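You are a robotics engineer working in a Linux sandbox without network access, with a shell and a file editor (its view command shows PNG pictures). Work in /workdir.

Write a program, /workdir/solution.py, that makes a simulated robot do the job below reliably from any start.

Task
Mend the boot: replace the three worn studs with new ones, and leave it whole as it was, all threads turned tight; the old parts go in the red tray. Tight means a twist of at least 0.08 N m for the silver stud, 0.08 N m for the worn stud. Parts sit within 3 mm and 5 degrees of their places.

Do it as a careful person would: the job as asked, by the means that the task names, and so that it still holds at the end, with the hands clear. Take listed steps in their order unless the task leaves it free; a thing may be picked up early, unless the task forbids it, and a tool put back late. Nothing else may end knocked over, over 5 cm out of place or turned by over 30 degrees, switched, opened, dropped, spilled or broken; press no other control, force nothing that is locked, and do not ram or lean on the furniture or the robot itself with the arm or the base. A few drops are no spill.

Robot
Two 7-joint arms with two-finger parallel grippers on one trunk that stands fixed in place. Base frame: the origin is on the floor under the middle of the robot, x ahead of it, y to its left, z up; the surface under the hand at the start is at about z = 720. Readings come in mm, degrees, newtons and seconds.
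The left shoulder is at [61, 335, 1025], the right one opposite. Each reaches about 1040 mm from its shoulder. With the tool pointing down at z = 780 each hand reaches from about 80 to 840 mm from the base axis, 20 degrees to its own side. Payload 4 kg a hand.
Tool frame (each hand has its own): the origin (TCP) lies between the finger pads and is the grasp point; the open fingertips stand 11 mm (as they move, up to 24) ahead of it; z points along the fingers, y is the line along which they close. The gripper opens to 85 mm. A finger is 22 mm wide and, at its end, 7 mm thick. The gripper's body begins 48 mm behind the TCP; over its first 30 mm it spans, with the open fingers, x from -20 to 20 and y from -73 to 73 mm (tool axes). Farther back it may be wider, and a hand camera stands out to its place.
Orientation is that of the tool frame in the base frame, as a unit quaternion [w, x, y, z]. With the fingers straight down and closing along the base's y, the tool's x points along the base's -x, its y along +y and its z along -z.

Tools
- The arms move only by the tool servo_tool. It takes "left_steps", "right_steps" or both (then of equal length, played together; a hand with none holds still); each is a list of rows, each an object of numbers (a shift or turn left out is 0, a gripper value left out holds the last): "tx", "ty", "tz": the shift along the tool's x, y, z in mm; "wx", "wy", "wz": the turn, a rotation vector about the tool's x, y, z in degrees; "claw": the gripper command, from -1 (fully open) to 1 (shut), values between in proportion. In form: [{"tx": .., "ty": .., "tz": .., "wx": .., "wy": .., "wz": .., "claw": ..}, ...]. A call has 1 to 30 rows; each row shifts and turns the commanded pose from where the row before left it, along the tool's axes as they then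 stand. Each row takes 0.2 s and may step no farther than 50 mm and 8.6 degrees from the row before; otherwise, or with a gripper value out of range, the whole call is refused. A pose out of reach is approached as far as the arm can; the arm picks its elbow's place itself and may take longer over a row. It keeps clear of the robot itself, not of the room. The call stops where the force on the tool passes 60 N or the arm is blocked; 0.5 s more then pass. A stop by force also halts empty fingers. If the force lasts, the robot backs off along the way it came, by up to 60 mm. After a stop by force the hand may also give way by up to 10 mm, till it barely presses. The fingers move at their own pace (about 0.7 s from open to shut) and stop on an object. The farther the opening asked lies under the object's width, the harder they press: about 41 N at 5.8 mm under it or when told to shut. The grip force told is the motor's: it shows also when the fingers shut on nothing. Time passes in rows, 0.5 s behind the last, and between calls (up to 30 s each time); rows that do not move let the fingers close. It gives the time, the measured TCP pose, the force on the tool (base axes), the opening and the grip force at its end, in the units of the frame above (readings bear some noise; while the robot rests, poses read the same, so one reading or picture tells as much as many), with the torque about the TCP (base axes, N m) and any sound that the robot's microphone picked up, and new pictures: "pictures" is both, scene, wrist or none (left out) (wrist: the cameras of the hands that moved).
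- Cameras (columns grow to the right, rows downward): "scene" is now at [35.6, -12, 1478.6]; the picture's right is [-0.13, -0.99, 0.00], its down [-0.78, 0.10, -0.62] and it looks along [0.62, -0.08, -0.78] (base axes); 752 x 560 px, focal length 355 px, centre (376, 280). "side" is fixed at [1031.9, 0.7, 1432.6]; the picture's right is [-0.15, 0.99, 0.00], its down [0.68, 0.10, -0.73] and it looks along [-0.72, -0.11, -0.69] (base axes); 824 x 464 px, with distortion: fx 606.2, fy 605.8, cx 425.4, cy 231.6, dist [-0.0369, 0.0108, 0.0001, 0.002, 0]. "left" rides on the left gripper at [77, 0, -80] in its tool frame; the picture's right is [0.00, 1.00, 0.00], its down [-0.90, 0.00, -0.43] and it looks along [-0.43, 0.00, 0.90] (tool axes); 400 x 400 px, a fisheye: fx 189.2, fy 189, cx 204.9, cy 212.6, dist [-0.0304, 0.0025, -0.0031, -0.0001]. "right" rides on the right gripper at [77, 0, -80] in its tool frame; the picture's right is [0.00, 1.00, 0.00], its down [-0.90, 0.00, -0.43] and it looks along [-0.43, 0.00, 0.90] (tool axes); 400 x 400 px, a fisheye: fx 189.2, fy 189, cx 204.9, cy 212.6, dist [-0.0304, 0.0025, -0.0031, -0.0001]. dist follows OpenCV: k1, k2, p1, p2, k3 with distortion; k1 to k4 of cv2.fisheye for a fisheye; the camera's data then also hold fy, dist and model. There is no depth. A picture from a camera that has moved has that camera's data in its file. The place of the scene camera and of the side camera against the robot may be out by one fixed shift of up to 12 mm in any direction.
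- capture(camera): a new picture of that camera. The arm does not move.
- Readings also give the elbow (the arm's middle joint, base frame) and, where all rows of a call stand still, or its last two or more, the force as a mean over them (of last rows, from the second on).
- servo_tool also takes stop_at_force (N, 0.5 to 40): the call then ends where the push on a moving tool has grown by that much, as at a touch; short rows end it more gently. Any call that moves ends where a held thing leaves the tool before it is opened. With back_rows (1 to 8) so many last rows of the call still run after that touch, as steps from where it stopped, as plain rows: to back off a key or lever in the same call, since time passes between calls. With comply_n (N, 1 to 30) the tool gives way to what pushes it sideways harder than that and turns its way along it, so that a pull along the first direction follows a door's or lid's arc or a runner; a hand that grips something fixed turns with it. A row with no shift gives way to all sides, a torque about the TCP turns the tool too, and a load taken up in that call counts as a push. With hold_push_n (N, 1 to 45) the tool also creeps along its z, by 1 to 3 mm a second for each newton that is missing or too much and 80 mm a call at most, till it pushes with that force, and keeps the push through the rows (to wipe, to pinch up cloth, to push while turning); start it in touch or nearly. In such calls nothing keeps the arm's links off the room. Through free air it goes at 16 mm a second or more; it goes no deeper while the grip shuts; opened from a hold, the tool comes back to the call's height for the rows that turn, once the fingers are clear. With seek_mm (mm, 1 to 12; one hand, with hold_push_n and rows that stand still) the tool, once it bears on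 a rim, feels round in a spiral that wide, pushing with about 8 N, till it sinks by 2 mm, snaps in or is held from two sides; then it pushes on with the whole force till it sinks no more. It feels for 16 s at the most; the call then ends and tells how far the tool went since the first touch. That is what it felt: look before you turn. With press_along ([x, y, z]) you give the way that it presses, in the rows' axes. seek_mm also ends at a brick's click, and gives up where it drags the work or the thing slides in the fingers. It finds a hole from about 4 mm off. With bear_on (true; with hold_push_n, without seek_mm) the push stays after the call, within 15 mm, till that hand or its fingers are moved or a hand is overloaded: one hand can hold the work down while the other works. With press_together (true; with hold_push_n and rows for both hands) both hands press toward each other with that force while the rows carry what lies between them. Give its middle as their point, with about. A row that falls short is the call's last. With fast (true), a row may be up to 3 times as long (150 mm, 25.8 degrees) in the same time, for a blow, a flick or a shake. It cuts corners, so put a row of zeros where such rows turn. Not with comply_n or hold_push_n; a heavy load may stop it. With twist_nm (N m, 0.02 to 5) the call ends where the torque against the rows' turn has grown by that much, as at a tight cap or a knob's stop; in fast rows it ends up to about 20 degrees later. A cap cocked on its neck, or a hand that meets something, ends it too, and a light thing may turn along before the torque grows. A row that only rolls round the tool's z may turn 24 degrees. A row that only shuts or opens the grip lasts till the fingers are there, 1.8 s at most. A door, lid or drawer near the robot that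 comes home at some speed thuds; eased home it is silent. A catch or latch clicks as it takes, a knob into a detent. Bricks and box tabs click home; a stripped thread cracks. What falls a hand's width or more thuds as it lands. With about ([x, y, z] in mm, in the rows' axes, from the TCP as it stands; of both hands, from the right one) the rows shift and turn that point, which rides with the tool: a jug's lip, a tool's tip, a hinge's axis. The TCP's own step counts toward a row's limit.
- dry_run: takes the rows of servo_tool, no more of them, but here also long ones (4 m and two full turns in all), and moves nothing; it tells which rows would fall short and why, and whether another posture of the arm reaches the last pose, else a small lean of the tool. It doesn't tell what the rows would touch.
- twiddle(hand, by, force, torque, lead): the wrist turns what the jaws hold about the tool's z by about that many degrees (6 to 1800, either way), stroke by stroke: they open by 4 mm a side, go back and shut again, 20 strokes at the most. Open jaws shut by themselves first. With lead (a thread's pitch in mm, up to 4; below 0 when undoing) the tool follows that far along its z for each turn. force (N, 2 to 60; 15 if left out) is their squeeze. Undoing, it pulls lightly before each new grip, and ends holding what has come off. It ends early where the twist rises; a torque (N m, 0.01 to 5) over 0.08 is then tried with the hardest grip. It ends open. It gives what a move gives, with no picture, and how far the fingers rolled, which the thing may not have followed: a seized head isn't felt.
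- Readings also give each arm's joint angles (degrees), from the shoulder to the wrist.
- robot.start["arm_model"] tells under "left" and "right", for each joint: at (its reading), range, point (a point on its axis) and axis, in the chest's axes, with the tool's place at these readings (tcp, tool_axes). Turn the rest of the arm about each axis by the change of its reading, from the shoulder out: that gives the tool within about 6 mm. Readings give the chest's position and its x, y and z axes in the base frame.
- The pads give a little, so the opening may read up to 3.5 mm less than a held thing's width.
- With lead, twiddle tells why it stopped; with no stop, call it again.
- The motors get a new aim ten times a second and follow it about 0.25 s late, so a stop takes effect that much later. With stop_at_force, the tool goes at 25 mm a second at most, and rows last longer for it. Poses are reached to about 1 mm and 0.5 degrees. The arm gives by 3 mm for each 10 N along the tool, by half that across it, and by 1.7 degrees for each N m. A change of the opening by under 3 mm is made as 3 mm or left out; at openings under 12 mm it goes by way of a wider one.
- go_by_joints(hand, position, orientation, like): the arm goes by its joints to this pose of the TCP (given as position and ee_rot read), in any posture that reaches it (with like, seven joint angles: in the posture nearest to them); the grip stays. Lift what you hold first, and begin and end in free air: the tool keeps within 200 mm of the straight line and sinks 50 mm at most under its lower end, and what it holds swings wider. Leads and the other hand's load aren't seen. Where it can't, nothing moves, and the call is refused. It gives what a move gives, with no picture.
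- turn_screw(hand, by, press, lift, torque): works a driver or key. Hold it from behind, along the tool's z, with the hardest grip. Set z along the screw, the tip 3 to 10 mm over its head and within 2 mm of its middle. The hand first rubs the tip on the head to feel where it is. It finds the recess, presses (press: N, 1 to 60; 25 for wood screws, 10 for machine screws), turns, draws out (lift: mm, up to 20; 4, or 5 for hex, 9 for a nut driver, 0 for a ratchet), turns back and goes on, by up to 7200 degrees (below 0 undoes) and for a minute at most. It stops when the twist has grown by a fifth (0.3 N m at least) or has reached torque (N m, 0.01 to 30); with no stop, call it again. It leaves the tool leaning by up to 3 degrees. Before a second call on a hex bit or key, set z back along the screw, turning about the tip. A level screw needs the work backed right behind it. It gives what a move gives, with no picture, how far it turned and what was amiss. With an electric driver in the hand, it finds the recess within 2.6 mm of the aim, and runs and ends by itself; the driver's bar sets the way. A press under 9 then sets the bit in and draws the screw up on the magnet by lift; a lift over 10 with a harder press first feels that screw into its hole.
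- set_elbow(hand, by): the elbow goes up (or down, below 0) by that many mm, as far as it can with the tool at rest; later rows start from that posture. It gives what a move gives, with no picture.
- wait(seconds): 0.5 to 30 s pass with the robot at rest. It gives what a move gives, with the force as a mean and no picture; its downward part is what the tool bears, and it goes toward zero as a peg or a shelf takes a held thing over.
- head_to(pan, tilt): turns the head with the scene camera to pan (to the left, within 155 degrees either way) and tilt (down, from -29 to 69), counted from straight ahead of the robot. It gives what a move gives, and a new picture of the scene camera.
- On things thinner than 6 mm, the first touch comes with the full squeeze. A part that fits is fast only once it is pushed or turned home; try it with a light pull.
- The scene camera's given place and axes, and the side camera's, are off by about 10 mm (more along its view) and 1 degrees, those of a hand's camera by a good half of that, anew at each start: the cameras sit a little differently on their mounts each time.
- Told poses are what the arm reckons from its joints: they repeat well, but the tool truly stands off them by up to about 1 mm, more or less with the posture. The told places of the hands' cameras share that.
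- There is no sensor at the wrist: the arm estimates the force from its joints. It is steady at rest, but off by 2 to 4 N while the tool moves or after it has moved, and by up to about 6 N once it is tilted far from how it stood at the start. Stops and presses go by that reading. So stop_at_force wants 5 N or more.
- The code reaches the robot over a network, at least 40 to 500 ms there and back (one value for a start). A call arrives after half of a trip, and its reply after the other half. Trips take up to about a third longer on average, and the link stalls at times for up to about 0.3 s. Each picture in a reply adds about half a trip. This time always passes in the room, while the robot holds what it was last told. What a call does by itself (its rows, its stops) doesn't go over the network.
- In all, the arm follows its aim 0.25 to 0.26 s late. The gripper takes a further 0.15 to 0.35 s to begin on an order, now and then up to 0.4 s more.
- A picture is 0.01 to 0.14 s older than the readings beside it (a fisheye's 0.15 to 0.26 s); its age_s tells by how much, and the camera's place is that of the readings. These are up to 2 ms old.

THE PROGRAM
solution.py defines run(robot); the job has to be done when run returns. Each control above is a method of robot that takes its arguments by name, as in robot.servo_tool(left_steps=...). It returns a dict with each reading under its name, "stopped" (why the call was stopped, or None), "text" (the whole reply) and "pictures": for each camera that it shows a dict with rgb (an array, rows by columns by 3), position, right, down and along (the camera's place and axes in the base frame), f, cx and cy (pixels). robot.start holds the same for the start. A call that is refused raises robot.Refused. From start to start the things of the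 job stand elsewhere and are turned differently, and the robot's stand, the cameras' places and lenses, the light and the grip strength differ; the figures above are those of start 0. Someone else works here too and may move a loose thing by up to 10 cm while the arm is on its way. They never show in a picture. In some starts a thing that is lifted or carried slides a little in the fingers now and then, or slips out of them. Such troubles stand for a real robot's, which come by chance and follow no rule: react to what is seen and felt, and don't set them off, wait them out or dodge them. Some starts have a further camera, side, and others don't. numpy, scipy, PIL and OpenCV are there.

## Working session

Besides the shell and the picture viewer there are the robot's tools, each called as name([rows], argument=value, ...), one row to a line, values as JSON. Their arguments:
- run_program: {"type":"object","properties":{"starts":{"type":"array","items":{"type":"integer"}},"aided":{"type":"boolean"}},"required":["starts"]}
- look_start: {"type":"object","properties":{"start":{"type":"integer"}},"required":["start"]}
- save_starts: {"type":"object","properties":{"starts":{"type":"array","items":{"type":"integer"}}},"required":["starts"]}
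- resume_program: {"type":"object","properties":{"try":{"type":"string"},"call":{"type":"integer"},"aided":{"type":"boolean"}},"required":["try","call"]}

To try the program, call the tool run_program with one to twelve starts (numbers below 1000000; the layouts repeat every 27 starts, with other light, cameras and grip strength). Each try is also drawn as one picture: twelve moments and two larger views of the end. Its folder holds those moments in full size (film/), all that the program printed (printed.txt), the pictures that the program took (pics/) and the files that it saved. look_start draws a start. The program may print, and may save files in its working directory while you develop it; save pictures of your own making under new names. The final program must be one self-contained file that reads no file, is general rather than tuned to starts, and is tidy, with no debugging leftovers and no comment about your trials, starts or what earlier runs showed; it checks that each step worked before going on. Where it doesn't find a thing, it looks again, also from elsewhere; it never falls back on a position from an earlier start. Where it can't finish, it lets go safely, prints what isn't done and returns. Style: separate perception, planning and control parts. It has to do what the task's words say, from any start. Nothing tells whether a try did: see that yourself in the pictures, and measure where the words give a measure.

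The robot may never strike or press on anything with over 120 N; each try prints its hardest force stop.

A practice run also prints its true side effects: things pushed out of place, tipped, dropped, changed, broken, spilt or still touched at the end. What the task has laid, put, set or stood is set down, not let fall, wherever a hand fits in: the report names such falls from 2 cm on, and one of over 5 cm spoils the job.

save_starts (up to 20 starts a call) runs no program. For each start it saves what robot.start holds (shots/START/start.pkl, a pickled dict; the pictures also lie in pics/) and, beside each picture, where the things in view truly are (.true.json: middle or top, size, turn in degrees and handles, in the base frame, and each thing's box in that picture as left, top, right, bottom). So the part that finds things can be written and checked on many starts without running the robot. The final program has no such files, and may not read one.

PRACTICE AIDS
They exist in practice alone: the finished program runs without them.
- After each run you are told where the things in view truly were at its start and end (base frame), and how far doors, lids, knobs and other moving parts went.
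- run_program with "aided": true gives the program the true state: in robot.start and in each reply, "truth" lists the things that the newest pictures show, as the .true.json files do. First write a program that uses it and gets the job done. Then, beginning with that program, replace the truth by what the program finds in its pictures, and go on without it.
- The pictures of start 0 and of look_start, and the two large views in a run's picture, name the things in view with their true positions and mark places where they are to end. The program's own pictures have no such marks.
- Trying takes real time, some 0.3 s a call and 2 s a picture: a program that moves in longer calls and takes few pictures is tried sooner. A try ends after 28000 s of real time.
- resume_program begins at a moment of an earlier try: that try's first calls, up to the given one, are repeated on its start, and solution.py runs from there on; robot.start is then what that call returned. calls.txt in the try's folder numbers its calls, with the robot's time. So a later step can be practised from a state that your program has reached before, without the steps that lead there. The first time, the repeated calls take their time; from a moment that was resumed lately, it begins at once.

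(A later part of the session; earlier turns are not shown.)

run_program(starts=[160,161,162,163,164,165,166,167,168,169,170,171])

```text
start 160: the program ran to its end; ended at 1452 s after 578 calls; force stops 0; side effects: none; picture: runs/028_start160/film.png
truly, at the start (base frame, mm): silver stud middle [598.0, -190.0, 737.0], turned 47.0 degrees; silver stud middle [686.0, 143.0, 858.0], turned -90.0 degrees; silver stud middle [634.0, 0.0, 858.0], turned -90.0 degrees; silver stud middle [568.0, 53.0, 737.0], turned 171.0 degrees; silver stud middle [507.0, -214.0, 738.0], turned 44.0 degrees; silver stud middle [693.0, -57.0, 858.0], turned -90.0 degrees; worn stud middle [644.0, 143.0, 856.0], turned -90.0 degrees; worn stud middle [693.0, 0.0, 856.0], turned -90.0 degrees; worn stud middle [641.0, -57.0, 856.0], turned -90.0 degrees; stud tray top [515.0, 205.0, 733.0], turned -90.0 degrees; red tray middle [515.0, 205.0, 740.0], turned -90.0 degrees; blue football boot middle [665.0, 35.0, 790.0], turned -90.0 degrees
truly, at the end (base frame, mm): silver stud middle [692.0, 0.0, 858.0], turned 82.0 degrees; silver stud middle [685.0, 143.0, 858.0], turned -90.0 degrees; silver stud middle [633.0, 0.0, 858.0], turned -90.0 degrees; silver stud middle [640.0, -57.0, 858.0], turned 109.0 degrees; silver stud middle [643.0, 143.0, 858.0], turned 67.0 degrees; silver stud middle [692.0, -57.0, 858.0], turned -90.0 degrees; worn stud middle [532.0, 223.0, 742.0], turned 90.0 degrees; worn stud middle [499.0, 218.0, 741.0], turned 154.0 degrees; worn stud middle [515.0, 171.0, 742.0], turned 180.0 degrees; stud tray top [515.0, 205.0, 733.0], turned -90.0 degrees; lasted black shoe middle [515.0, 640.0, 786.0], turned -90.0 degrees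; soling cradle middle [515.0, 640.0, 754.0], turned -90.0 degrees; new rubber outsole middle [620.0, 370.0, 731.0], turned -180.0 degrees; red tray middle [515.0, 205.0, 740.0], turned -90.0 degrees

start 161: the program ran to its end; ended at 1600 s after 673 calls; force stops 0; side effects: none; picture: runs/028_start161/film.png
truly, at the start (base frame, mm): silver stud middle [575.0, -164.0, 737.0], turned 106.0 degrees; silver stud middle [686.0, 143.0, 858.0], turned -90.0 degrees; silver stud middle [634.0, 0.0, 858.0], turned -90.0 degrees; silver stud middle [562.0, 108.0, 737.0], turned -39.0 degrees; silver stud middle [506.0, 67.0, 737.0], turned 32.0 degrees; silver stud middle [693.0, -57.0, 858.0], turned -90.0 degrees; worn stud middle [644.0, 143.0, 856.0], turned -90.0 degrees; worn stud middle [693.0, 0.0, 856.0], turned -90.0 degrees; worn stud middle [641.0, -57.0, 856.0], turned -90.0 degrees; stud tray top [515.0, 205.0, 733.0], turned -90.0 degrees; red tray middle [515.0, 205.0, 740.0], turned -90.0 degrees; new rubber outsole middle [620.0, 370.0, 731.0], turned -180.0 degrees; blue football boot middle [665.0, 35.0, 790.0], turned -90.0 degrees
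truly, at the end (base frame, mm): silver stud middle [640.0, -56.0, 858.0], turned 109.0 degrees; silver stud middle [685.0, 144.0, 858.0], turned -90.0 degrees; silver stud middle [633.0, 1.0, 858.0], turned -90.0 degrees; silver stud middle [692.0, 1.0, 858.0], turned -98.0 degrees; silver stud middle [643.0, 144.0, 858.0], turned -113.0 degrees; silver stud middle [692.0, -56.0, 858.0], turned -90.0 degrees; worn stud middle [532.0, 222.0, 742.0], turned 90.0 degrees; worn stud middle [498.0, 220.0, 741.0], turned 154.0 degrees; worn stud middle [515.0, 172.0, 742.0], turned 120.0 degrees; stud tray top [515.0, 205.0, 733.0], turned -90.0 degrees; lasted black shoe middle [515.0, 640.0, 786.0], turned -90.0 degrees; soling cradle middle [515.0, 640.0, 754.0], turned -90.0 degrees; new rubber outsole middle [620.0, 370.0, 731.0], turned -180.0 degrees; red tray middle [515.0, 205.0, 740.0], turned -90.0 degrees
Setback: the stud slipped out of the fingers.
Setback: the stud slipped out of the fingers.
Setback: the stud slipped out of the fingers.

start 162: the program ran to its end; ended at 1214 s after 472 calls; force stops 0; side effects: none; picture: runs/028_start162/film.png
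truly, at the start (base frame, mm): silver stud middle [590.0, -254.0, 737.0], turned 157.0 degrees; silver stud middle [686.0, 93.0, 858.0], turned -90.0 degrees; silver stud middle [634.0, -50.0, 858.0], turned -90.0 degrees; silver stud middle [575.0, -180.0, 737.0], turned 28.0 degrees; silver stud middle [482.0, -22.0, 737.0], turned 119.0 degrees; silver stud middle [693.0, -107.0, 858.0], turned -90.0 degrees; worn stud middle [644.0, 93.0, 856.0], turned -90.0 degrees; worn stud middle [693.0, -50.0, 856.0], turned -90.0 degrees; worn stud middle [641.0, -107.0, 856.0], turned -90.0 degrees; stud tray top [528.0, 79.0, 733.0], turned -21.0 degrees; blue football boot middle [665.0, -15.0, 790.0], turned -90.0 degrees; stud changing board middle [615.0, -15.0, 730.0], turned -90.0 degrees; red tray middle [528.0, 79.0, 740.0], turned -21.0 degrees
truly, at the end (base frame, mm): silver stud middle [692.0, -51.0, 858.0], turned -72.0 degrees; silver stud middle [686.0, 92.0, 858.0], turned -90.0 degrees; silver stud middle [633.0, -51.0, 858.0], turned -90.0 degrees; silver stud middle [639.0, -108.0, 858.0], turned 106.0 degrees; silver stud middle [644.0, 92.0, 858.0], turned 120.0 degrees; silver stud middle [691.0, -108.0, 858.0], turned -90.0 degrees; worn stud middle [528.0, 78.0, 742.0], turned 38.0 degrees; worn stud middle [560.0, 66.0, 742.0], turned -112.0 degrees; worn stud middle [496.0, 90.0, 742.0], turned 69.0 degrees; stud tray top [528.0, 79.0, 733.0], turned -21.0 degrees; lasted black shoe middle [515.0, 590.0, 786.0], turned -90.0 degrees; soling cradle middle [515.0, 590.0, 754.0], turned -90.0 degrees; new rubber outsole middle [620.0, 320.0, 731.0], turned -180.0 degrees

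start 163: the program ran to its end; ended at 1781 s after 725 calls; force stops 0; side effects: none; picture: runs/028_start163/film.png
truly, at the start (base frame, mm): silver stud middle [707.0, -218.0, 737.0], turned 152.0 degrees; silver stud middle [686.0, 93.0, 858.0], turned -90.0 degrees; silver stud middle [634.0, -50.0, 858.0], turned -90.0 degrees; silver stud middle [531.0, 27.0, 737.0], turned -114.0 degrees; silver stud middle [518.0, -26.0, 737.0], turned -15.0 degrees; silver stud middle [693.0, -107.0, 858.0], turned -90.0 degrees; worn stud middle [644.0, 93.0, 856.0], turned -90.0 degrees; worn stud middle [693.0, -50.0, 856.0], turned -90.0 degrees; worn stud middle [641.0, -107.0, 856.0], turned -90.0 degrees; stud tray top [515.0, 155.0, 733.0], turned -90.0 degrees; red tray middle [515.0, 155.0, 740.0], turned -90.0 degrees; blue football boot middle [665.0, -15.0, 790.0], turned -90.0 degrees; new rubber outsole middle [620.0, 320.0, 731.0], turned -180.0 degrees; stud changing board middle [615.0, -15.0, 730.0], turned -90.0 degrees
truly, at the end (base frame, mm): silver stud middle [644.0, 93.0, 858.0], turned -178.0 degrees; silver stud middle [686.0, 93.0, 858.0], turned -90.0 degrees; silver stud middle [635.0, -50.0, 858.0], turned -90.0 degrees; silver stud middle [643.0, -107.0, 858.0], turned -73.0 degrees; silver stud middle [694.0, -50.0, 858.0], turned 108.0 degrees; silver stud middle [695.0, -107.0, 858.0], turned -90.0 degrees; worn stud middle [515.0, 154.0, 742.0], turned 0.0 degrees; worn stud middle [517.0, 122.0, 742.0], turned -180.0 degrees; worn stud middle [516.0, 189.0, 742.0], turned -180.0 degrees; stud tray top [515.0, 155.0, 733.0], turned -90.0 degrees; lasted black shoe middle [515.0, 590.0, 786.0], turned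 -90.0 degrees; soling cradle middle [515.0, 590.0, 754.0], turned -90.0 degrees; new rubber outsole middle [620.0, 320.0, 731.0], turned -180.0 degrees
Setback: the new stud is not where it was seen.
Setback: the stud slipped out of the fingers.
Setback: a stud has left its socket.
Setback: the stud slipped out of the fingers.
Setback: a stud has left its socket.

start 164: the program ran to its end; ended at 1273 s after 478 calls; force stops 0; side effects: none; picture: runs/028_start164/film.png
truly, at the start (base frame, mm): silver stud middle [582.0, -176.0, 737.0], turned 51.0 degrees; silver stud middle [686.0, 93.0, 858.0], turned -90.0 degrees; silver stud middle [634.0, -50.0, 858.0], turned -90.0 degrees; silver stud middle [492.0, -273.0, 738.0], turned -171.0 degrees; silver stud middle [460.0, -193.0, 738.0], turned -172.0 degrees; silver stud middle [693.0, -107.0, 858.0], turned -90.0 degrees; worn stud middle [644.0, 93.0, 856.0], turned -90.0 degrees; worn stud middle [693.0, -50.0, 856.0], turned -90.0 degrees; worn stud middle [641.0, -107.0, 856.0], turned -90.0 degrees; stud tray top [516.0, 68.0, 733.0], turned -142.0 degrees; red tray middle [516.0, 68.0, 740.0], turned -142.0 degrees; blue football boot middle [665.0, -15.0, 790.0], turned -90.0 degrees; stud changing board middle [615.0, -15.0, 730.0], turned -90.0 degrees; new rubber outsole middle [620.0, 320.0, 731.0], turned -180.0 degrees
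truly, at the end (base frame, mm): silver stud middle [640.0, -108.0, 858.0], turned 46.0 degrees; silver stud middle [686.0, 92.0, 858.0], turned -90.0 degrees; silver stud middle [634.0, -51.0, 858.0], turned -90.0 degrees; silver stud middle [644.0, 92.0, 858.0], turned -59.0 degrees; silver stud middle [693.0, -51.0, 858.0], turned -12.0 degrees; silver stud middle [692.0, -108.0, 858.0], turned -90.0 degrees; worn stud middle [515.0, 67.0, 742.0], turned 128.0 degrees; worn stud middle [543.0, 87.0, 742.0], turned 128.0 degrees; worn stud middle [489.0, 45.0, 742.0], turned 128.0 degrees; stud tray top [516.0, 68.0, 733.0], turned -142.0 degrees; lasted black shoe middle [515.0, 590.0, 786.0], turned -90.0 degrees; soling cradle middle [515.0, 590.0, 754.0], turned -90.0 degrees; new rubber outsole middle [620.0, 320.0, 731.0], turned -180.0 degrees

start 165: the program ran to its end; ended at 1236 s after 497 calls; force stops 0; side effects: none; picture: runs/028_start165/film.png
truly, at the start (base frame, mm): silver stud middle [454.0, -349.0, 728.0], turned 174.0 degrees; silver stud middle [564.0, -543.0, 858.0], turned 90.0 degrees; silver stud middle [616.0, -400.0, 858.0], turned 90.0 degrees; silver stud middle [644.0, -186.0, 737.0], turned 161.0 degrees; silver stud middle [706.0, -372.0, 737.0], turned 71.0 degrees; silver stud middle [557.0, -343.0, 858.0], turned 90.0 degrees; worn stud middle [606.0, -543.0, 856.0], turned 90.0 degrees; worn stud middle [557.0, -400.0, 856.0], turned 90.0 degrees; worn stud middle [609.0, -343.0, 856.0], turned 90.0 degrees; stud tray top [728.0, -461.0, 733.0], turned 36.0 degrees; blue football boot middle [585.0, -435.0, 790.0], turned 90.0 degrees; stud changing board middle [635.0, -435.0, 730.0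], turned 90.0 degrees
truly, at the end (base frame, mm): silver stud middle [606.0, -545.0, 858.0], turned -57.0 degrees; silver stud middle [564.0, -545.0, 858.0], turned 90.0 degrees; silver stud middle [616.0, -402.0, 858.0], turned 90.0 degrees; silver stud middle [609.0, -345.0, 858.0], turned 83.0 degrees; silver stud middle [557.0, -402.0, 858.0], turned 136.0 degrees; silver stud middle [557.0, -345.0, 858.0], turned 90.0 degrees; worn stud middle [728.0, -461.0, 742.0], turned -54.0 degrees; worn stud middle [756.0, -442.0, 742.0], turned -54.0 degrees; worn stud middle [700.0, -481.0, 742.0], turned -55.0 degrees; stud tray top [728.0, -462.0, 733.0], turned 36.0 degrees; blue football boot middle [585.0, -437.0, 790.0], turned 90.0 degrees; stud changing board middle [635.0, -436.0, 730.0], turned 90.0 degrees; red tray middle [728.0, -462.0, 740.0], turned 36.0 degrees; new rubber outsole middle [630.0, -770.0, 731.0], turned 0.0 degrees
Setback: the stud slipped out of the fingers.

start 166: the program ran to its end; ended at 1489 s after 592 calls; force stops 0; side effects: none; picture: runs/028_start166/film.png
truly, at the start (base frame, mm): silver stud middle [520.0, -206.0, 737.0], turned 83.0 degrees; silver stud middle [686.0, 143.0, 858.0], turned -90.0 degrees; silver stud middle [634.0, 0.0, 858.0], turned -90.0 degrees; silver stud middle [767.0, 76.0, 737.0], turned -62.0 degrees; silver stud middle [624.0, -136.0, 737.0], turned -34.0 degrees; silver stud middle [693.0, -57.0, 858.0], turned -90.0 degrees; worn stud middle [644.0, 143.0, 856.0], turned -90.0 degrees; worn stud middle [693.0, 0.0, 856.0], turned -90.0 degrees; worn stud middle [641.0, -57.0, 856.0], turned -90.0 degrees; stud tray top [512.0, 72.0, 733.0], turned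 127.0 degrees; red tray middle [512.0, 72.0, 740.0], turned 127.0 degrees; blue football boot middle [665.0, 35.0, 790.0], turned -90.0 degrees; stud changing board middle [615.0, 35.0, 730.0], turned -90.0 degrees; new rubber outsole middle [620.0, 370.0, 731.0], turned -180.0 degrees
truly, at the end (base frame, mm): silver stud middle [642.0, -59.0, 858.0], turned -70.0 degrees; silver stud middle [686.0, 141.0, 858.0], turned -90.0 degrees; silver stud middle [635.0, -2.0, 858.0], turned -90.0 degrees; silver stud middle [644.0, 141.0, 858.0], turned -54.0 degrees; silver stud middle [694.0, -2.0, 858.0], turned -156.0 degrees; silver stud middle [694.0, -59.0, 858.0], turned -90.0 degrees; worn stud middle [513.0, 71.0, 742.0], turned 36.0 degrees; worn stud middle [535.0, 47.0, 741.0], turned -78.0 degrees; worn stud middle [494.0, 97.0, 742.0], turned -143.0 degrees; stud tray top [512.0, 71.0, 733.0], turned 127.0 degrees; lasted black shoe middle [515.0, 640.0, 786.0], turned -90.0 degrees; soling cradle middle [515.0, 640.0, 754.0], turned -90.0 degrees; new rubber outsole middle [620.0, 370.0, 731.0], turned -180.0 degrees

start 167: the program ran to its end; ended at 1495 s after 562 calls; force stops 0; side effects: none; picture: runs/028_start167/film.png
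truly, at the start (base frame, mm): silver stud middle [522.0, 71.0, 737.0], turned 155.0 degrees; silver stud middle [686.0, 93.0, 858.0], turned -90.0 degrees; silver stud middle [634.0, -50.0, 858.0], turned -90.0 degrees; silver stud middle [495.0, -14.0, 738.0], turned 58.0 degrees; silver stud middle [576.0, -151.0, 737.0], turned 55.0 degrees; silver stud middle [693.0, -107.0, 858.0], turned -90.0 degrees; worn stud middle [644.0, 93.0, 856.0], turned -90.0 degrees; worn stud middle [693.0, -50.0, 856.0], turned -90.0 degrees; worn stud middle [641.0, -107.0, 856.0], turned -90.0 degrees; stud tray top [515.0, 155.0, 733.0], turned -90.0 degrees; blue football boot middle [665.0, -15.0, 790.0], turned -90.0 degrees; red tray middle [515.0, 155.0, 740.0], turned -90.0 degrees; stud changing board middle [615.0, -15.0, 730.0], turned -90.0 degrees
truly, at the end (base frame, mm): silver stud middle [693.0, -49.0, 858.0], turned 108.0 degrees; silver stud middle [686.0, 94.0, 858.0], turned -90.0 degrees; silver stud middle [634.0, -49.0, 858.0], turned -90.0 degrees; silver stud middle [644.0, 94.0, 858.0], turned 121.0 degrees; silver stud middle [641.0, -106.0, 858.0], turned -75.0 degrees; silver stud middle [693.0, -106.0, 858.0], turned -90.0 degrees; worn stud middle [514.0, 155.0, 742.0], turned 0.0 degrees; worn stud middle [516.0, 122.0, 742.0], turned 180.0 degrees; worn stud middle [515.0, 190.0, 742.0], turned -180.0 degrees; stud tray top [515.0, 155.0, 733.0], turned -90.0 degrees; lasted black shoe middle [515.0, 590.0, 786.0], turned -90.0 degrees; soling cradle middle [515.0, 590.0, 754.0], turned -90.0 degrees; new rubber outsole middle [620.0, 320.0, 731.0], turned -180.0 degrees
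Setback: the stud slipped out of the fingers.
Setback: the stud slipped out of the fingers.

start 168: the program ran to its end; ended at 1385 s after 478 calls; force stops 0; side effects: none; picture: runs/028_start168/film.png
truly, at the start (base frame, mm): silver stud middle [447.0, -367.0, 728.0], turned -137.0 degrees; silver stud middle [564.0, -543.0, 858.0], turned 90.0 degrees; silver stud middle [616.0, -400.0, 858.0], turned 90.0 degrees; silver stud middle [508.0, -391.0, 737.0], turned -68.0 degrees; silver stud middle [671.0, -514.0, 737.0], turned -72.0 degrees; silver stud middle [557.0, -343.0, 858.0], turned 90.0 degrees; worn stud middle [606.0, -543.0, 856.0], turned 90.0 degrees; worn stud middle [557.0, -400.0, 856.0], turned 90.0 degrees; worn stud middle [609.0, -343.0, 856.0], turned 90.0 degrees; stud tray top [735.0, -605.0, 733.0], turned 90.0 degrees; blue football boot middle [585.0, -435.0, 790.0], turned 90.0 degrees
truly, at the end (base frame, mm): silver stud middle [607.0, -546.0, 858.0], turned -56.0 degrees; silver stud middle [565.0, -546.0, 858.0], turned 90.0 degrees; silver stud middle [617.0, -403.0, 858.0], turned 90.0 degrees; silver stud middle [610.0, -346.0, 858.0], turned 23.0 degrees; silver stud middle [558.0, -403.0, 858.0], turned 76.0 degrees; silver stud middle [558.0, -346.0, 858.0], turned 90.0 degrees; worn stud middle [753.0, -623.0, 741.0], turned -89.0 degrees; worn stud middle [737.0, -573.0, 742.0], turned -180.0 degrees; worn stud middle [719.0, -623.0, 742.0], turned -90.0 degrees; stud tray top [736.0, -606.0, 733.0], turned 90.0 degrees; blue football boot middle [586.0, -438.0, 790.0], turned 90.0 degrees; stud changing board middle [636.0, -436.0, 730.0], turned 90.0 degrees; red tray middle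 [736.0, -606.0, 740.0], turned 90.0 degrees; new rubber outsole middle [630.0, -770.0, 731.0], turned 0.0 degrees

start 169: the program ran to its end; ended at 1933 s after 820 calls; force stops 0; side effects: none; picture: runs/028_start169/film.png
truly, at the start (base frame, mm): silver stud middle [737.0, -336.0, 737.0], turned 177.0 degrees; silver stud middle [736.0, -7.0, 858.0], turned -90.0 degrees; silver stud middle [684.0, -150.0, 858.0], turned -90.0 degrees; silver stud middle [648.0, -386.0, 728.0], turned 178.0 degrees; silver stud middle [485.0, -248.0, 730.0], turned 176.0 degrees; silver stud middle [743.0, -207.0, 858.0], turned -90.0 degrees; worn stud middle [694.0, -7.0, 856.0], turned -90.0 degrees; worn stud middle [743.0, -150.0, 856.0], turned -90.0 degrees; worn stud middle [691.0, -207.0, 856.0], turned -90.0 degrees; stud tray top [565.0, 55.0, 733.0], turned -90.0 degrees; blue football boot middle [715.0, -115.0, 790.0], turned -90.0 degrees; red tray middle [565.0, 55.0, 740.0], turned -90.0 degrees
truly, at the end (base frame, mm): silver stud middle [652.0, -202.0, 737.0], turned -80.0 degrees; silver stud middle [732.0, -7.0, 858.0], turned -90.0 degrees; silver stud middle [680.0, -150.0, 858.0], turned -90.0 degrees; silver stud middle [690.0, -7.0, 858.0], turned -157.0 degrees; silver stud middle [739.0, -150.0, 858.0], turned -111.0 degrees; silver stud middle [739.0, -207.0, 858.0], turned -90.0 degrees; worn stud middle [565.0, 57.0, 741.0], turned -116.0 degrees; worn stud middle [566.0, 23.0, 741.0], turned -115.0 degrees; worn stud middle [563.0, 89.0, 742.0], turned 180.0 degrees; stud tray top [564.0, 55.0, 733.0], turned -90.0 degrees; lasted black shoe middle [565.0, 490.0, 786.0], turned -90.0 degrees; soling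 cradle middle [565.0, 490.0, 754.0], turned -90.0 degrees; brown leather quarter middle [710.0, 703.0, 721.0], turned 90.0 degrees
Setback: the stud slipped out of the fingers.
Setback: a stud has left its socket.
Setback: the stud slipped out of the fingers.
Setback: there is no room to grip the stud.
Setback: there is no room to grip the stud.
Setback: the new stud is not where it was seen.
Setback: there is no room to grip the stud.
Setback: the new stud is not where it was seen.
Setback: the new stud is not where it was seen.
Setback: the new stud is not where it was seen.
Not done: socket 1 has no tight new stud.

start 170: the program ran to its end; ended at 1362 s after 552 calls; force stops 0; side effects: none; picture: runs/028_start170/film.png
truly, at the start (base frame, mm): silver stud middle [479.0, -266.0, 738.0], turned -77.0 degrees; silver stud middle [686.0, 93.0, 858.0], turned -90.0 degrees; silver stud middle [634.0, -50.0, 858.0], turned -90.0 degrees; silver stud middle [758.0, -164.0, 737.0], turned 150.0 degrees; silver stud middle [478.0, -58.0, 738.0], turned -8.0 degrees; silver stud middle [693.0, -107.0, 858.0], turned -90.0 degrees; worn stud middle [644.0, 93.0, 856.0], turned -90.0 degrees; worn stud middle [693.0, -50.0, 856.0], turned -90.0 degrees; worn stud middle [641.0, -107.0, 856.0], turned -90.0 degrees; stud tray top [515.0, 155.0, 733.0], turned -90.0 degrees; red tray middle [515.0, 155.0, 740.0], turned -90.0 degrees; blue football boot middle [665.0, -15.0, 790.0], turned -90.0 degrees; stud changing board middle [615.0, -15.0, 730.0], turned -90.0 degrees; new rubber outsole middle [620.0, 320.0, 731.0], turned -180.0 degrees
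truly, at the end (base frame, mm): silver stud middle [644.0, 93.0, 858.0], turned 61.0 degrees; silver stud middle [686.0, 93.0, 858.0], turned -90.0 degrees; silver stud middle [633.0, -50.0, 858.0], turned -90.0 degrees; silver stud middle [692.0, -50.0, 858.0], turned 108.0 degrees; silver stud middle [640.0, -107.0, 858.0], turned 105.0 degrees; silver stud middle [692.0, -107.0, 858.0], turned -90.0 degrees; worn stud middle [515.0, 154.0, 742.0], turned -1.0 degrees; worn stud middle [515.0, 123.0, 741.0], turned 126.0 degrees; worn stud middle [514.0, 189.0, 742.0], turned 180.0 degrees; stud tray top [515.0, 155.0, 733.0], turned -90.0 degrees; lasted black shoe middle [515.0, 590.0, 786.0], turned -90.0 degrees; soling cradle middle [515.0, 590.0, 754.0], turned -90.0 degrees; new rubber outsole middle [620.0, 320.0, 731.0], turned -180.0 degrees
Setback: the new stud is not where it was seen.
Setback: the stud slipped out of the fingers.

start 171: the program ran to its end; ended at 1313 s after 510 calls; force stops 0; side effects: none; picture: runs/028_start171/film.png
truly, at the start (base frame, mm): silver stud middle [475.0, -571.0, 737.0], turned 124.0 degrees; silver stud middle [564.0, -543.0, 858.0], turned 90.0 degrees; silver stud middle [616.0, -400.0, 858.0], turned 90.0 degrees; silver stud middle [674.0, -350.0, 737.0], turned 49.0 degrees; silver stud middle [712.0, -496.0, 737.0], turned -131.0 degrees; silver stud middle [557.0, -343.0, 858.0], turned 90.0 degrees; worn stud middle [606.0, -543.0, 856.0], turned 90.0 degrees; worn stud middle [557.0, -400.0, 856.0], turned 90.0 degrees; worn stud middle [609.0, -343.0, 856.0], turned 90.0 degrees; stud tray top [735.0, -605.0, 733.0], turned 90.0 degrees; blue football boot middle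 [585.0, -435.0, 790.0], turned 90.0 degrees
truly, at the end (base frame, mm): silver stud middle [608.0, -545.0, 858.0], turned 3.0 degrees; silver stud middle [566.0, -545.0, 858.0], turned 90.0 degrees; silver stud middle [619.0, -402.0, 858.0], turned 90.0 degrees; silver stud middle [560.0, -402.0, 858.0], turned 76.0 degrees; silver stud middle [612.0, -345.0, 858.0], turned 83.0 degrees; silver stud middle [560.0, -345.0, 858.0], turned 90.0 degrees; worn stud middle [753.0, -624.0, 741.0], turned -90.0 degrees; worn stud middle [737.0, -573.0, 742.0], turned 180.0 degrees; worn stud middle [719.0, -623.0, 742.0], turned -90.0 degrees; stud tray top [736.0, -606.0, 733.0], turned 90.0 degrees; blue football boot middle [588.0, -437.0, 790.0], turned 90.0 degrees; stud changing board middle [636.0, -436.0, 730.0], turned 90.0 degrees; red tray middle [736.0, -606.0, 740.0], turned 90.0 degrees; new rubber outsole middle [630.0, -770.0, 731.0], turned 0.0 degrees
Setback: the stud slipped out of the fingers.
```

```bash
cd /workdir && sed -n 1,520p solution.py
```

```text
"""Mend the boot: change its three worn studs for new ones.

The new studs lie about on their sides. Each is laid on the drilled block, taken from there with a leaning
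hand and stood in one of the block's holes, where it can be gripped from above and screwed into the boot.

Parts of this file: measures, geometry, perception, planning, control, and the job itself.
Lengths are in mm, angles in degrees, forces in N; places are in the robot's base frame unless said otherwise.
"""
import functools
import itertools
import math
from collections import Counter
from dataclasses import dataclass, field, replace

import cv2
import numpy as np
from scipy import ndimage
from scipy.optimize import least_squares, minimize
from scipy.spatial.transform import Rotation

# ======================================================================================================
# Measures of the things and of the robot
# ======================================================================================================

TABLE_ABOUT = 720.0                       # the true height is measured on the block
BOARD_TOP, PLATE_TOP, BLOCK_TOP, SOLE_TOP = 9.0, 17.0, 21.0, 132.0      # above the table

# In the boot's frame: x runs from heel to toe, z is up.
SOLE_WIDTHS = np.array([                  # x, least y, greatest y
    (-144, -9, 7), (-135, -23, 21), (-115, -33, 31), (-90, -35, 33), (-60, -34.5, 29.5), (-20, -36, 24),
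    (0, -39, 27), (30, -47, 39), (50, -49.5, 45.5), (80, -46, 46), (100, -39.5, 43), (120, -29, 33),
    (143, -12, 16)])
SOLE = np.vstack([SOLE_WIDTHS[:, [0, 1]], SOLE_WIDTHS[::-1, [0, 2]]])
SOCKETS = np.array([(92, -24.5), (92, 27.5), (35, -31.5), (35, 27.5), (-108, -21), (-108, 21)])
STRIPE = (-37.0, -4.0, 42.7, 8.0)         # boxes: middle x, middle y, half length, half width
PLATE = (0.0, 0.0, 121.0, 52.0)
BLOCK_FROM_BOOT = (150.0, -150.5)         # about; the boot's stand is loose on the board

# In the block's frame.
BLOCK = (0.0, 0.0, 75.0, 45.0)
BOARD = (-150.0, 100.0, 260.0, 165.0)
HOLES = np.array([(x, y, 0.0) for y in (-25, 25) for x in (-50, 0, 50)])

TRAY_HALF = (60.0, 45.0)
TRAY_RIM, TRAY_FLOOR, TRAY_WALL = 22.0, 4.0, 4.0

# A stud's frame: the origin is under the middle of its hexagon, z runs to its tip, x across two flats.
FLATS, CORNERS, HEX_HEIGHT = 17.0, 19.6, 9.0
PIN_LENGTH, PIN_RADIUS = 5.0, 2.2
CONE = {'new': (8.0, 7.0, 5.0), 'worn': (4.0, 7.3, 6.3)}      # length, radius at the hexagon, at the tip
THREAD_TURN = 1660.0                      # from the thread's mouth to the seat
WORN_STUDS = 3

UPPER_ARM, FOREARM, WRIST_TO_TCP = 420.8, 314.4, 309.5
REACH = 724.0                             # from shoulder to wrist, short of a straight arm
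FINGERTIP, PAD_HALF = 24.0, 11.0
FULLY_OPEN = 85.0
CAMERA = (77.0, 0.0, -80.0)               # in tool axes


class Trouble(Exception):
    """A step did not work out."""


# ======================================================================================================
# Geometry
# ======================================================================================================

UP = np.array([0.0, 0.0, 1.0])


def length(vectors):
    return np.linalg.norm(vectors, axis=-1)


def unit(vectors):
    return vectors / (length(vectors)[..., None] + 1e-12)


def spin(vector):
    """The rotation matrix of a rotation vector."""
    return cv2.Rodrigues(np.radians(np.asarray(vector, float)))[0]


def spin_vector(matrix):
    return Rotation.from_matrix(matrix).as_rotvec(degrees=True)


def level(angle):
    """The level unit vector with this azimuth."""
    return np.array([math.cos(math.radians(angle)), math.sin(math.radians(angle)), 0.0])


def azimuth(vector):
    return math.degrees(math.atan2(vector[1], vector[0]))


def angle_between(a, b):
    return math.degrees(math.acos(np.clip(unit(a) @ unit(b), -1, 1)))


def wrap(angle, period=360):
    return (angle + period / 2) % period - period / 2


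def apart(a, b):
    """Distance seen from above."""
    return length(np.asarray(a)[..., :2] - np.asarray(b)[..., :2])


def at_height(points, z):
    points = np.asarray(points, float)[..., :2]
    return np.concatenate([points, np.full(points.shape[:-1] + (1,), float(z))], axis=-1)


def box(x, y, half_x, half_y):
    return np.array([(x - half_x, y - half_y), (x + half_x, y - half_y),
                     (x + half_x, y + half_y), (x - half_x, y + half_y)])


def ring(radius, count=12):
    return radius * np.array([level(360 * i / count)[:2] for i in range(count)])


def grid(xs, ys):
    return np.stack(np.meshgrid(xs, ys), axis=-1).astype(float)


class Pose:
    """A frame: its origin p and its axes, the columns of R."""

    def __init__(self, p, R):
        self.p, self.R = np.array(p, float), np.array(R, float)

    @classmethod
    def flat(cls, x, y, z, yaw):
        return cls((x, y, z), spin(yaw * UP))

    @property
    def yaw(self):
        return azimuth(self.R[:, 0])

    @property
    def z(self):
        return self.R[:, 2]

    def __call__(self, points):
        """From this frame into the base frame; points with two coordinates lie in its xy plane."""
        points = np.asarray(points, float)
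        return self.p + points @ self.R[:, :points.shape[-1]].T

    def __mul__(self, other):
        return Pose(self(other.p), self.R @ other.R)

    def local(self, points):
        return (points - self.p) @ self.R

    def inverse(self):
        return Pose(-self.p @ self.R, self.R.T)

    def shifted(self, by):
        return Pose(self.p + by, self.R)

    def turned(self, vector, about=None):
        about = self.p if about is None else about
        turn = spin(vector)
        return Pose(about + turn @ (self.p - about), turn @ self.R)

    def step_to(self, other):
        """The shift and the turn that lead to another pose, along this one's axes."""
        return self.local(other.p), spin_vector(self.R.T @ other.R)


def pointing(facing, lean=0.0, side_lean=0.0):
    """Axes of a tool that points down with its camera toward `facing`; a lean above 0 lifts the camera."""
    return spin(facing * UP) @ np.diag([1.0, -1.0, -1.0]) @ spin([0, lean, 0]) @ spin([side_lean, 0, 0])


def tool_with(point, at, R):
    """The tool pose with axes R that has `point` at the tool coordinates `at`."""
    return Pose(point - R @ np.asarray(at, float), R)


def swing_and_facing(R):
    """Splits tool axes into a swing away from straight down and the facing before that swing."""
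    swing = unit(np.cross(-UP, R[:, 2])) * angle_between(-UP, R[:, 2])
    return swing, azimuth(spin(-swing) @ R[:, 0])


# ======================================================================================================
# Perception: pictures
# ======================================================================================================

class View:
    """A picture and the camera that took it.

    `mount` is the camera's error on its mount (a shift and a turn along its own axes); it is shared by
    all pictures of one camera. `tool` and `gap` tell where the gripper was, for a hand's camera.
    """

    def __init__(self, picture, mount=None, tool=None, gap=FULLY_OPEN):
        self.rgb = picture['rgb'].astype(np.float32)
        self.told = Pose(picture['position'], np.array([picture[k] for k in ('right', 'down', 'along')]).T)
        self.focal = np.array([picture['f'], picture.get('fy', picture['f'])])
        self.centre = np.array([picture['cx'], picture['cy']])
        self.fisheye = picture['dist'] if picture.get('model') == 'fisheye' else None
        self.tool, self.gap = tool, gap
        self.remount(np.zeros(6) if mount is None else mount)

    def remount(self, mount):
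        self.camera = self.told * Pose(mount[:3], spin(mount[3:]))
        self.derived = {}

    def project(self, points):
        seen = self.camera.local(points)
        across = length(seen[..., :2]) + 1e-9
        angle = np.arctan2(across, seen[..., 2])
        if self.fisheye is None:
            radius = np.tan(np.minimum(angle, 1.5))
        else:
            angle = np.minimum(angle, 1.5)
            radius = angle * np.polyval([*self.fisheye[::-1], 1], angle ** 2)
        return self.centre + self.focal * seen[..., :2] * (radius / across)[..., None]

    def sample(self, image, points):
        """The values of an image of this view where it shows the points."""
        return lookup(image, self.project(points))

    def layer(self, make):
        """An image derived from this one by `make`, computed once."""
        if make not in self.derived:
            self.derived[make] = make(self)
        return self.derived[make]

    def shows(self, points):
        return self.sample(self.layer(open_part), points) > 0.99

    def pixel_size(self, point):
        return length(point - self.camera.p) / self.focal[0]


def lookup(image, pixels):
    flat = pixels.reshape(-1, 2).astype(np.float32)
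    values = cv2.remap(image, np.resize(flat, (len(flat) // 512 + 1, 512, 2)), None, cv2.INTER_LINEAR)
    return values.reshape(-1, *image.shape[2:])[:len(flat)].reshape(pixels.shape[:-1] + image.shape[2:])


def open_part(view):
    """1 where the picture shows the room, 0 on its rim and on the gripper."""
    mask = np.zeros(view.rgb.shape[:2], np.uint8)
    mask[2:-2, 2:-2] = 1
    if view.fisheye is not None:
        rows, columns = np.indices(mask.shape)
        mask[np.hypot(columns - view.centre[0], rows - view.centre[1]) > view.focal[0] * 1.0] = 0
    if view.tool is not None:
        for part in gripper_parts(view.gap):
            outline = cv2.convexHull(view.project(view.tool(part)).round().astype(np.int32))
            cv2.fillConvexPoly(mask, outline, 0)
            cv2.polylines(mask, [outline], True, 0, 3)
    return mask.astype(np.float32)


def gripper_parts(gap):
    """The corners of the convex pieces of the gripper, in tool axes: four below and four above."""
    half = gap / 2
    tip = FINGERTIP - 13 * max(0.0, (gap - 36) / (FULLY_OPEN - 36)) ** 2
    finger = [(tip, PAD_HALF, half, half + 7.5), (tip - 7, 12, half, half + 14), (tip - 38, 13, half, half + 15),
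              (tip - 51, 20, min(half, 20), min(half + 32, 70)), (-66, 20, 10, max(65, min(half + 32, 73)))]
    body = [(-48, 20, 0, 40), (-66, 30, 0, 45), (-90, 36, 0, 42)]
    return [np.array([(x * half_x, side * y, z) for z, half_x, *ys in pair for y in ys for x in (-1, 1)])
            for sections in (finger, body) for pair in zip(sections, sections[1:]) for side in (-1, 1)]


def blur(image, sigma):
    return cv2.GaussianBlur(image, (0, 0), sigma)


def drawn(shape, pixels, value=1.0, onto=None):
    """A polygon filled into an image; its corners are given in pixels."""
    onto = np.zeros(shape, np.float32) if onto is None else onto
    return cv2.fillPoly(onto, [np.round(pixels * 16).astype(np.int32)], value, shift=4)


# ======================================================================================================
# Perception: the boot and the block
# ======================================================================================================

def sole_pattern(yaw, cell):
    """How bright the sole and its surroundings look from above, and the part of that image which counts."""
    size = 2 * math.ceil(165 / cell) + 1

    def pixels(outline):
        return Pose.flat(0, 0, 0, yaw)(outline)[:, :2] / cell + size // 2

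    pattern = drawn((size, size), pixels(SOLE))
    reach = 2 * round(16 / cell) + 1
    counts = cv2.dilate(pattern, cv2.getStructuringElement(cv2.MORPH_ELLIPSE, (reach, reach)))
    drawn(None, pixels(box(*STRIPE)), 0.4, pattern)
    for socket in SOCKETS:
        drawn(None, pixels(socket + ring(9)), 0.4, pattern)
    return blur(pattern, 0.7), counts


def match_sole(view, z, xs, ys, yaws):
    """The best match of the sole in one picture: (score, pose)."""
    cell = xs[1] - xs[0]
    margin = math.ceil(165 / cell)
    wide = [np.arange(-margin, len(values) + margin) * cell + values[0] for values in (xs, ys)]
    points = at_height(grid(*wide), z)
    shown = view.shows(points).astype(np.float32)
    blue = view.sample(view.rgb, points)[..., 2] * shown

    def summed(image, kernel):
        return cv2.matchTemplate(image, kernel, cv2.TM_CCORR)

    best = (0.0, None)
    for yaw in yaws:
        pattern, counts = sole_pattern(yaw, cell)
        pattern *= counts
        area = summed(shown, counts) + 1
        sum_blue, sum_pattern = summed(blue, counts), summed(shown, pattern)
        together = summed(blue, pattern) - sum_blue * sum_pattern / area
        spread_blue = summed(blue ** 2, counts) - sum_blue ** 2 / area
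        spread_pattern = summed(shown, pattern ** 2) - sum_pattern ** 2 / area
        score = together / np.sqrt((np.abs(spread_blue) + 100 * area) * (np.abs(spread_pattern) + 1))
        score *= np.sqrt(area / counts.sum())
        row, column = np.unravel_index(score.argmax(), score.shape)
        if score[row, column] > best[0]:
            best = (float(score[row, column]), Pose.flat(xs[column], ys[row], z, yaw))
    return best


def search_boot(view, z):
    """Searches one picture for the boot anywhere within reach: (score, pose of its sole)."""
    score, pose = match_sole(view, z, np.arange(300, 950, 6.0), np.arange(-750, 750, 6.0), range(0, 360, 8))
    for cell, turn in ((3.0, 2.0), (1.0, 0.5)):
        if pose is not None:
            steps = np.arange(-3, 4)
            xs, ys = pose.p[:2, None] + cell * steps
            score, pose = match_sole(view, z, xs, ys, pose.yaw + turn * steps)
    return score, pose


def dark_dots(view):
    """By what share each pixel is darker than its surroundings."""
    red = view.rgb[..., 0]
    around = cv2.medianBlur(red.astype(np.uint8), 19).astype(np.float32)
    return blur(np.clip(1 - (red + 5) / (around + 5), 0, 1) * (around > 30), 0.8) * view.layer(open_part)


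def dot_at(view, place, radius, least=0.25):
    """The middle of the dark dot of this radius nearest to a place, in pixels; None if there is none."""
    size = radius / view.pixel_size(place)
    half = math.ceil(3 * size + 3)
    column, row = view.project(place).round().astype(int)
    window = np.s_[max(row - half, 0):row + half + 1, max(column - half, 0):column + half + 1]
    dots = view.layer(dark_dots)[window]
    if dots.shape != (2 * half + 1, 2 * half + 1):
        return None
    offsets = grid(*[np.arange(-half, half + 1)] * 2)
    peak = np.unravel_index((dots * (length(offsets) < 2 * size + 1)).argmax(), dots.shape)
    labels, _ = ndimage.label(dots > 0.35 * dots[peak])
    blob = labels == labels[peak]
    if (dots[peak] < least or blob.sum() > 2.2 * math.pi * (size + 1) ** 2
            or not view.layer(open_part)[window][ndimage.binary_dilation(blob)].all()):
        return None
    weights = np.clip(dots / dots[peak] - 0.35, 0, 0.25) * blob
    return (column, row) + (offsets * weights[..., None]).sum((0, 1)) / weights.sum()


def ray_hit(view, pixel, near):
    """The place at the height of `near`, and close to it, that shows at a pixel."""
    fit = least_squares(lambda xy: view.project(at_height(xy, near[2])) - pixel, near[:2])
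    return at_height(fit.x, near[2])


def empty_socket(views, place):
    """The middle of the empty socket near a place, or None if the pictures show none."""
    dots = [(view, dot_at(view, place, 3.0, least=0.6)) for view in views]
    hits = [ray_hit(view, pixel, place) for view, pixel in dots if pixel is not None]
    return np.mean(hits, axis=0) if len(hits) == len(views) and np.ptp(hits, axis=0).max() < 3 else None


def holes_in(view, block, search=24):
    """The block's holes in one picture: (places on the block, pixels)."""
    shifts = at_height(grid(*[np.arange(-search, search + 1, 1.5)] * 2), 0).reshape(-1, 3)
    dots = cv2.dilate(view.layer(dark_dots), np.ones((3, 3)))
    scores = view.sample(dots, block(HOLES) + shifts[:, None]).sum(1) - 0.005 * length(shifts)
    found = [(hole, dot_at(view, block(hole) + shifts[scores.argmax()], 2.5)) for hole in HOLES]
    found = [pair for pair in found if pair[1] is not None]
    return tuple(map(np.array, zip(*found))) if len(found) >= 3 else None


def fit_block(views, guess, mount=None):
    """The block's pose from its holes, and the mount error of the camera that saw them, unless that is given.

    The views are left with that mount error.
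    """
    sightings = [(view, holes_in(view, guess)) for view in views]
    sightings = [(view, *holes) for view, holes in sightings if holes]
    if len(sightings) < (3 if mount is None else 1):
        raise Trouble("the block's holes are not to be seen")

    def unpack(values):
        return Pose.flat(*values[:2], guess.p[2], values[2]), values[3:] if mount is None else mount

    def misses(values):
        block, error = unpack(values)
        pixels = []
        for view, holes, seen in sightings:
            view.remount(error)
            pixels.append((view.project(block(holes)) - seen).ravel())
        return np.concatenate([*pixels, error * 0.3 / (6, 6, 6, 0.7, 0.7, 0.7)])

    start = [*guess.p[:2], guess.yaw, *np.zeros(6 if mount is None else 0)]
    fit = least_squares(misses, start, loss='cauchy', f_scale=0.7)
    if np.median(np.abs(misses(fit.x)[:-6])) > 1.2:
        raise Trouble("the dots seen do not fit the block's holes")
    block, error = unpack(fit.x)
    for view in views:
        view.remount(error)
    return block, error


# ======================================================================================================
# Perception: studs
# ======================================================================================================

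class Shape:
    """A stud's skin as patches (place, normal, area) and its edges as pieces (place, way, two normals)."""

    def __init__(self, kind):
        cone, wide, narrow = CONE[kind]
        self.top = HEX_HEIGHT + cone
        self.middle = np.array([0, 0, (self.top - PIN_LENGTH) / 2])
        patches, edges = [], []
        side = CORNERS / 2
        shares = (np.arange(6) + 0.5) / 6
        for angle in range(0, 360, 60):
            normal, along = level(angle), level(angle + 90)
            for share in shares:
                foot = FLATS / 2 * normal + (share - 0.5) * side * along
                patches += [(foot + z * HEX_HEIGHT * UP, normal, side * HEX_HEIGHT / 36) for z in shares]
                edges += [(foot, along, normal, -UP), (foot + HEX_HEIGHT * UP, along, normal, UP),
                          (side * level(angle + 30) + share * HEX_HEIGHT * UP, UP, normal, level(angle + 60))]
        self.rounds = [(HEX_HEIGHT, self.top, wide, narrow), (0, -PIN_LENGTH, PIN_RADIUS, PIN_RADIUS)]
        for z0, z1, r0, r1 in self.rounds:
            count, end = round(3 * r0) + 2, np.sign(z1) * UP
            for out in at_height(ring(1, count), 0):
                normal = unit(out + (r0 - r1) / (z1 - z0) * UP)
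                patches += [((r0 + s * (r1 - r0)) * out + (z0 + s * (z1 - z0)) * UP, normal,
                             math.pi * (r0 + r1) * abs(z1 - z0) / count / 6) for s in shares]
                for z, inner, outer in ((z0, r0, 8.9), (z1, 0, r1)):
                    steps = np.linspace(inner, outer, math.ceil((outer - inner) / 2) + 1)
                    patches += [((a + b) / 2 * out + z * UP, end, math.pi * (b * b - a * a) / count)
                                for a, b in zip(steps, steps[1:])]
                edges.append((r1 * out + z1 * UP, np.cross(UP, out), normal, end))
        self.places, self.normals, self.areas = map(np.array, zip(*patches))
        self.edges = tuple(map(np.array, zip(*edges)))

    def outline(self, eye):
        """The pieces of edge, and of the round parts' sides, that an eye sees: (places, ways)."""
        places, ways, first, second = self.edges
        seen = np.maximum(((eye - places) * first).sum(1), ((eye - places) * second).sum(1)) > 0
        places, ways = [places[seen]], [ways[seen]]
        for (z0, z1, r0, r1), side in itertools.product(self.rounds, (-90, 90)):
            out = level(azimuth(eye) + side)
            start, end = r0 * out + z0 * UP, r1 * out + z1 * UP
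            shares = np.arange(0.8, abs(z1 - z0), 1.5)[:, None] / abs(z1 - z0)
            places.append(start + shares * (end - start))
            ways.append(0 * shares + unit(end - start))
        places, ways = np.vstack(places), np.vstack(ways)
        seen = ~self.hidden(places, eye)
        return places[seen], ways[seen]

    @staticmethod
    def hidden(places, eye):
        """Which places lie behind the hexagon."""
        face = np.clip(places[:, 2], 0, HEX_HEIGHT)
        share = (face - places[:, 2]) / (eye[2] - places[:, 2] + 1e-9)
        return (share > 1e-6) & (length(places[:, :2] + share[:, None] * (eye - places)[:, :2]) < 9)


SHAPES = {kind: Shape(kind) for kind in CONE}


@dataclass
class Stud:
    """A stud as it was seen; `pose` is None while only its place is known."""
    kind: str
    middle: np.ndarray
    pose: Pose = None
    score: float = 0.0

    @classmethod
    def at(cls, kind, pose, score=0.0):
        return cls(kind, pose(SHAPES[kind].middle), pose, score)

    @property
    def tilt(self):
        return angle_between(self.pose.z, UP)

    @property
    def heading(self):
        """The azimuth of its tip as it lies, or of a flat as it stands."""
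        return azimuth(self.pose.R[:, 1]) - 90


def blueness(view):
    """Steel that mirrors the ceiling is bluer than wood, in any light."""
    return blur(np.log(view.rgb[..., 2] + 6) - np.log(view.rgb[..., 0] + 6), 0.6)


def rustiness(view):
    """About 0 on wood, steel and white, in light or shade, and 0.1 on a worn stud; plain red counts as 0."""
    image = np.log(blur(view.rgb, 0.7) + 6) @ np.float32([1, -1.5, 0.5])
    image -= np.median(image[view.layer(open_part) > 0])
    return image * (cv2.dilate(image, np.ones((3, 3))) < 0.22)
```

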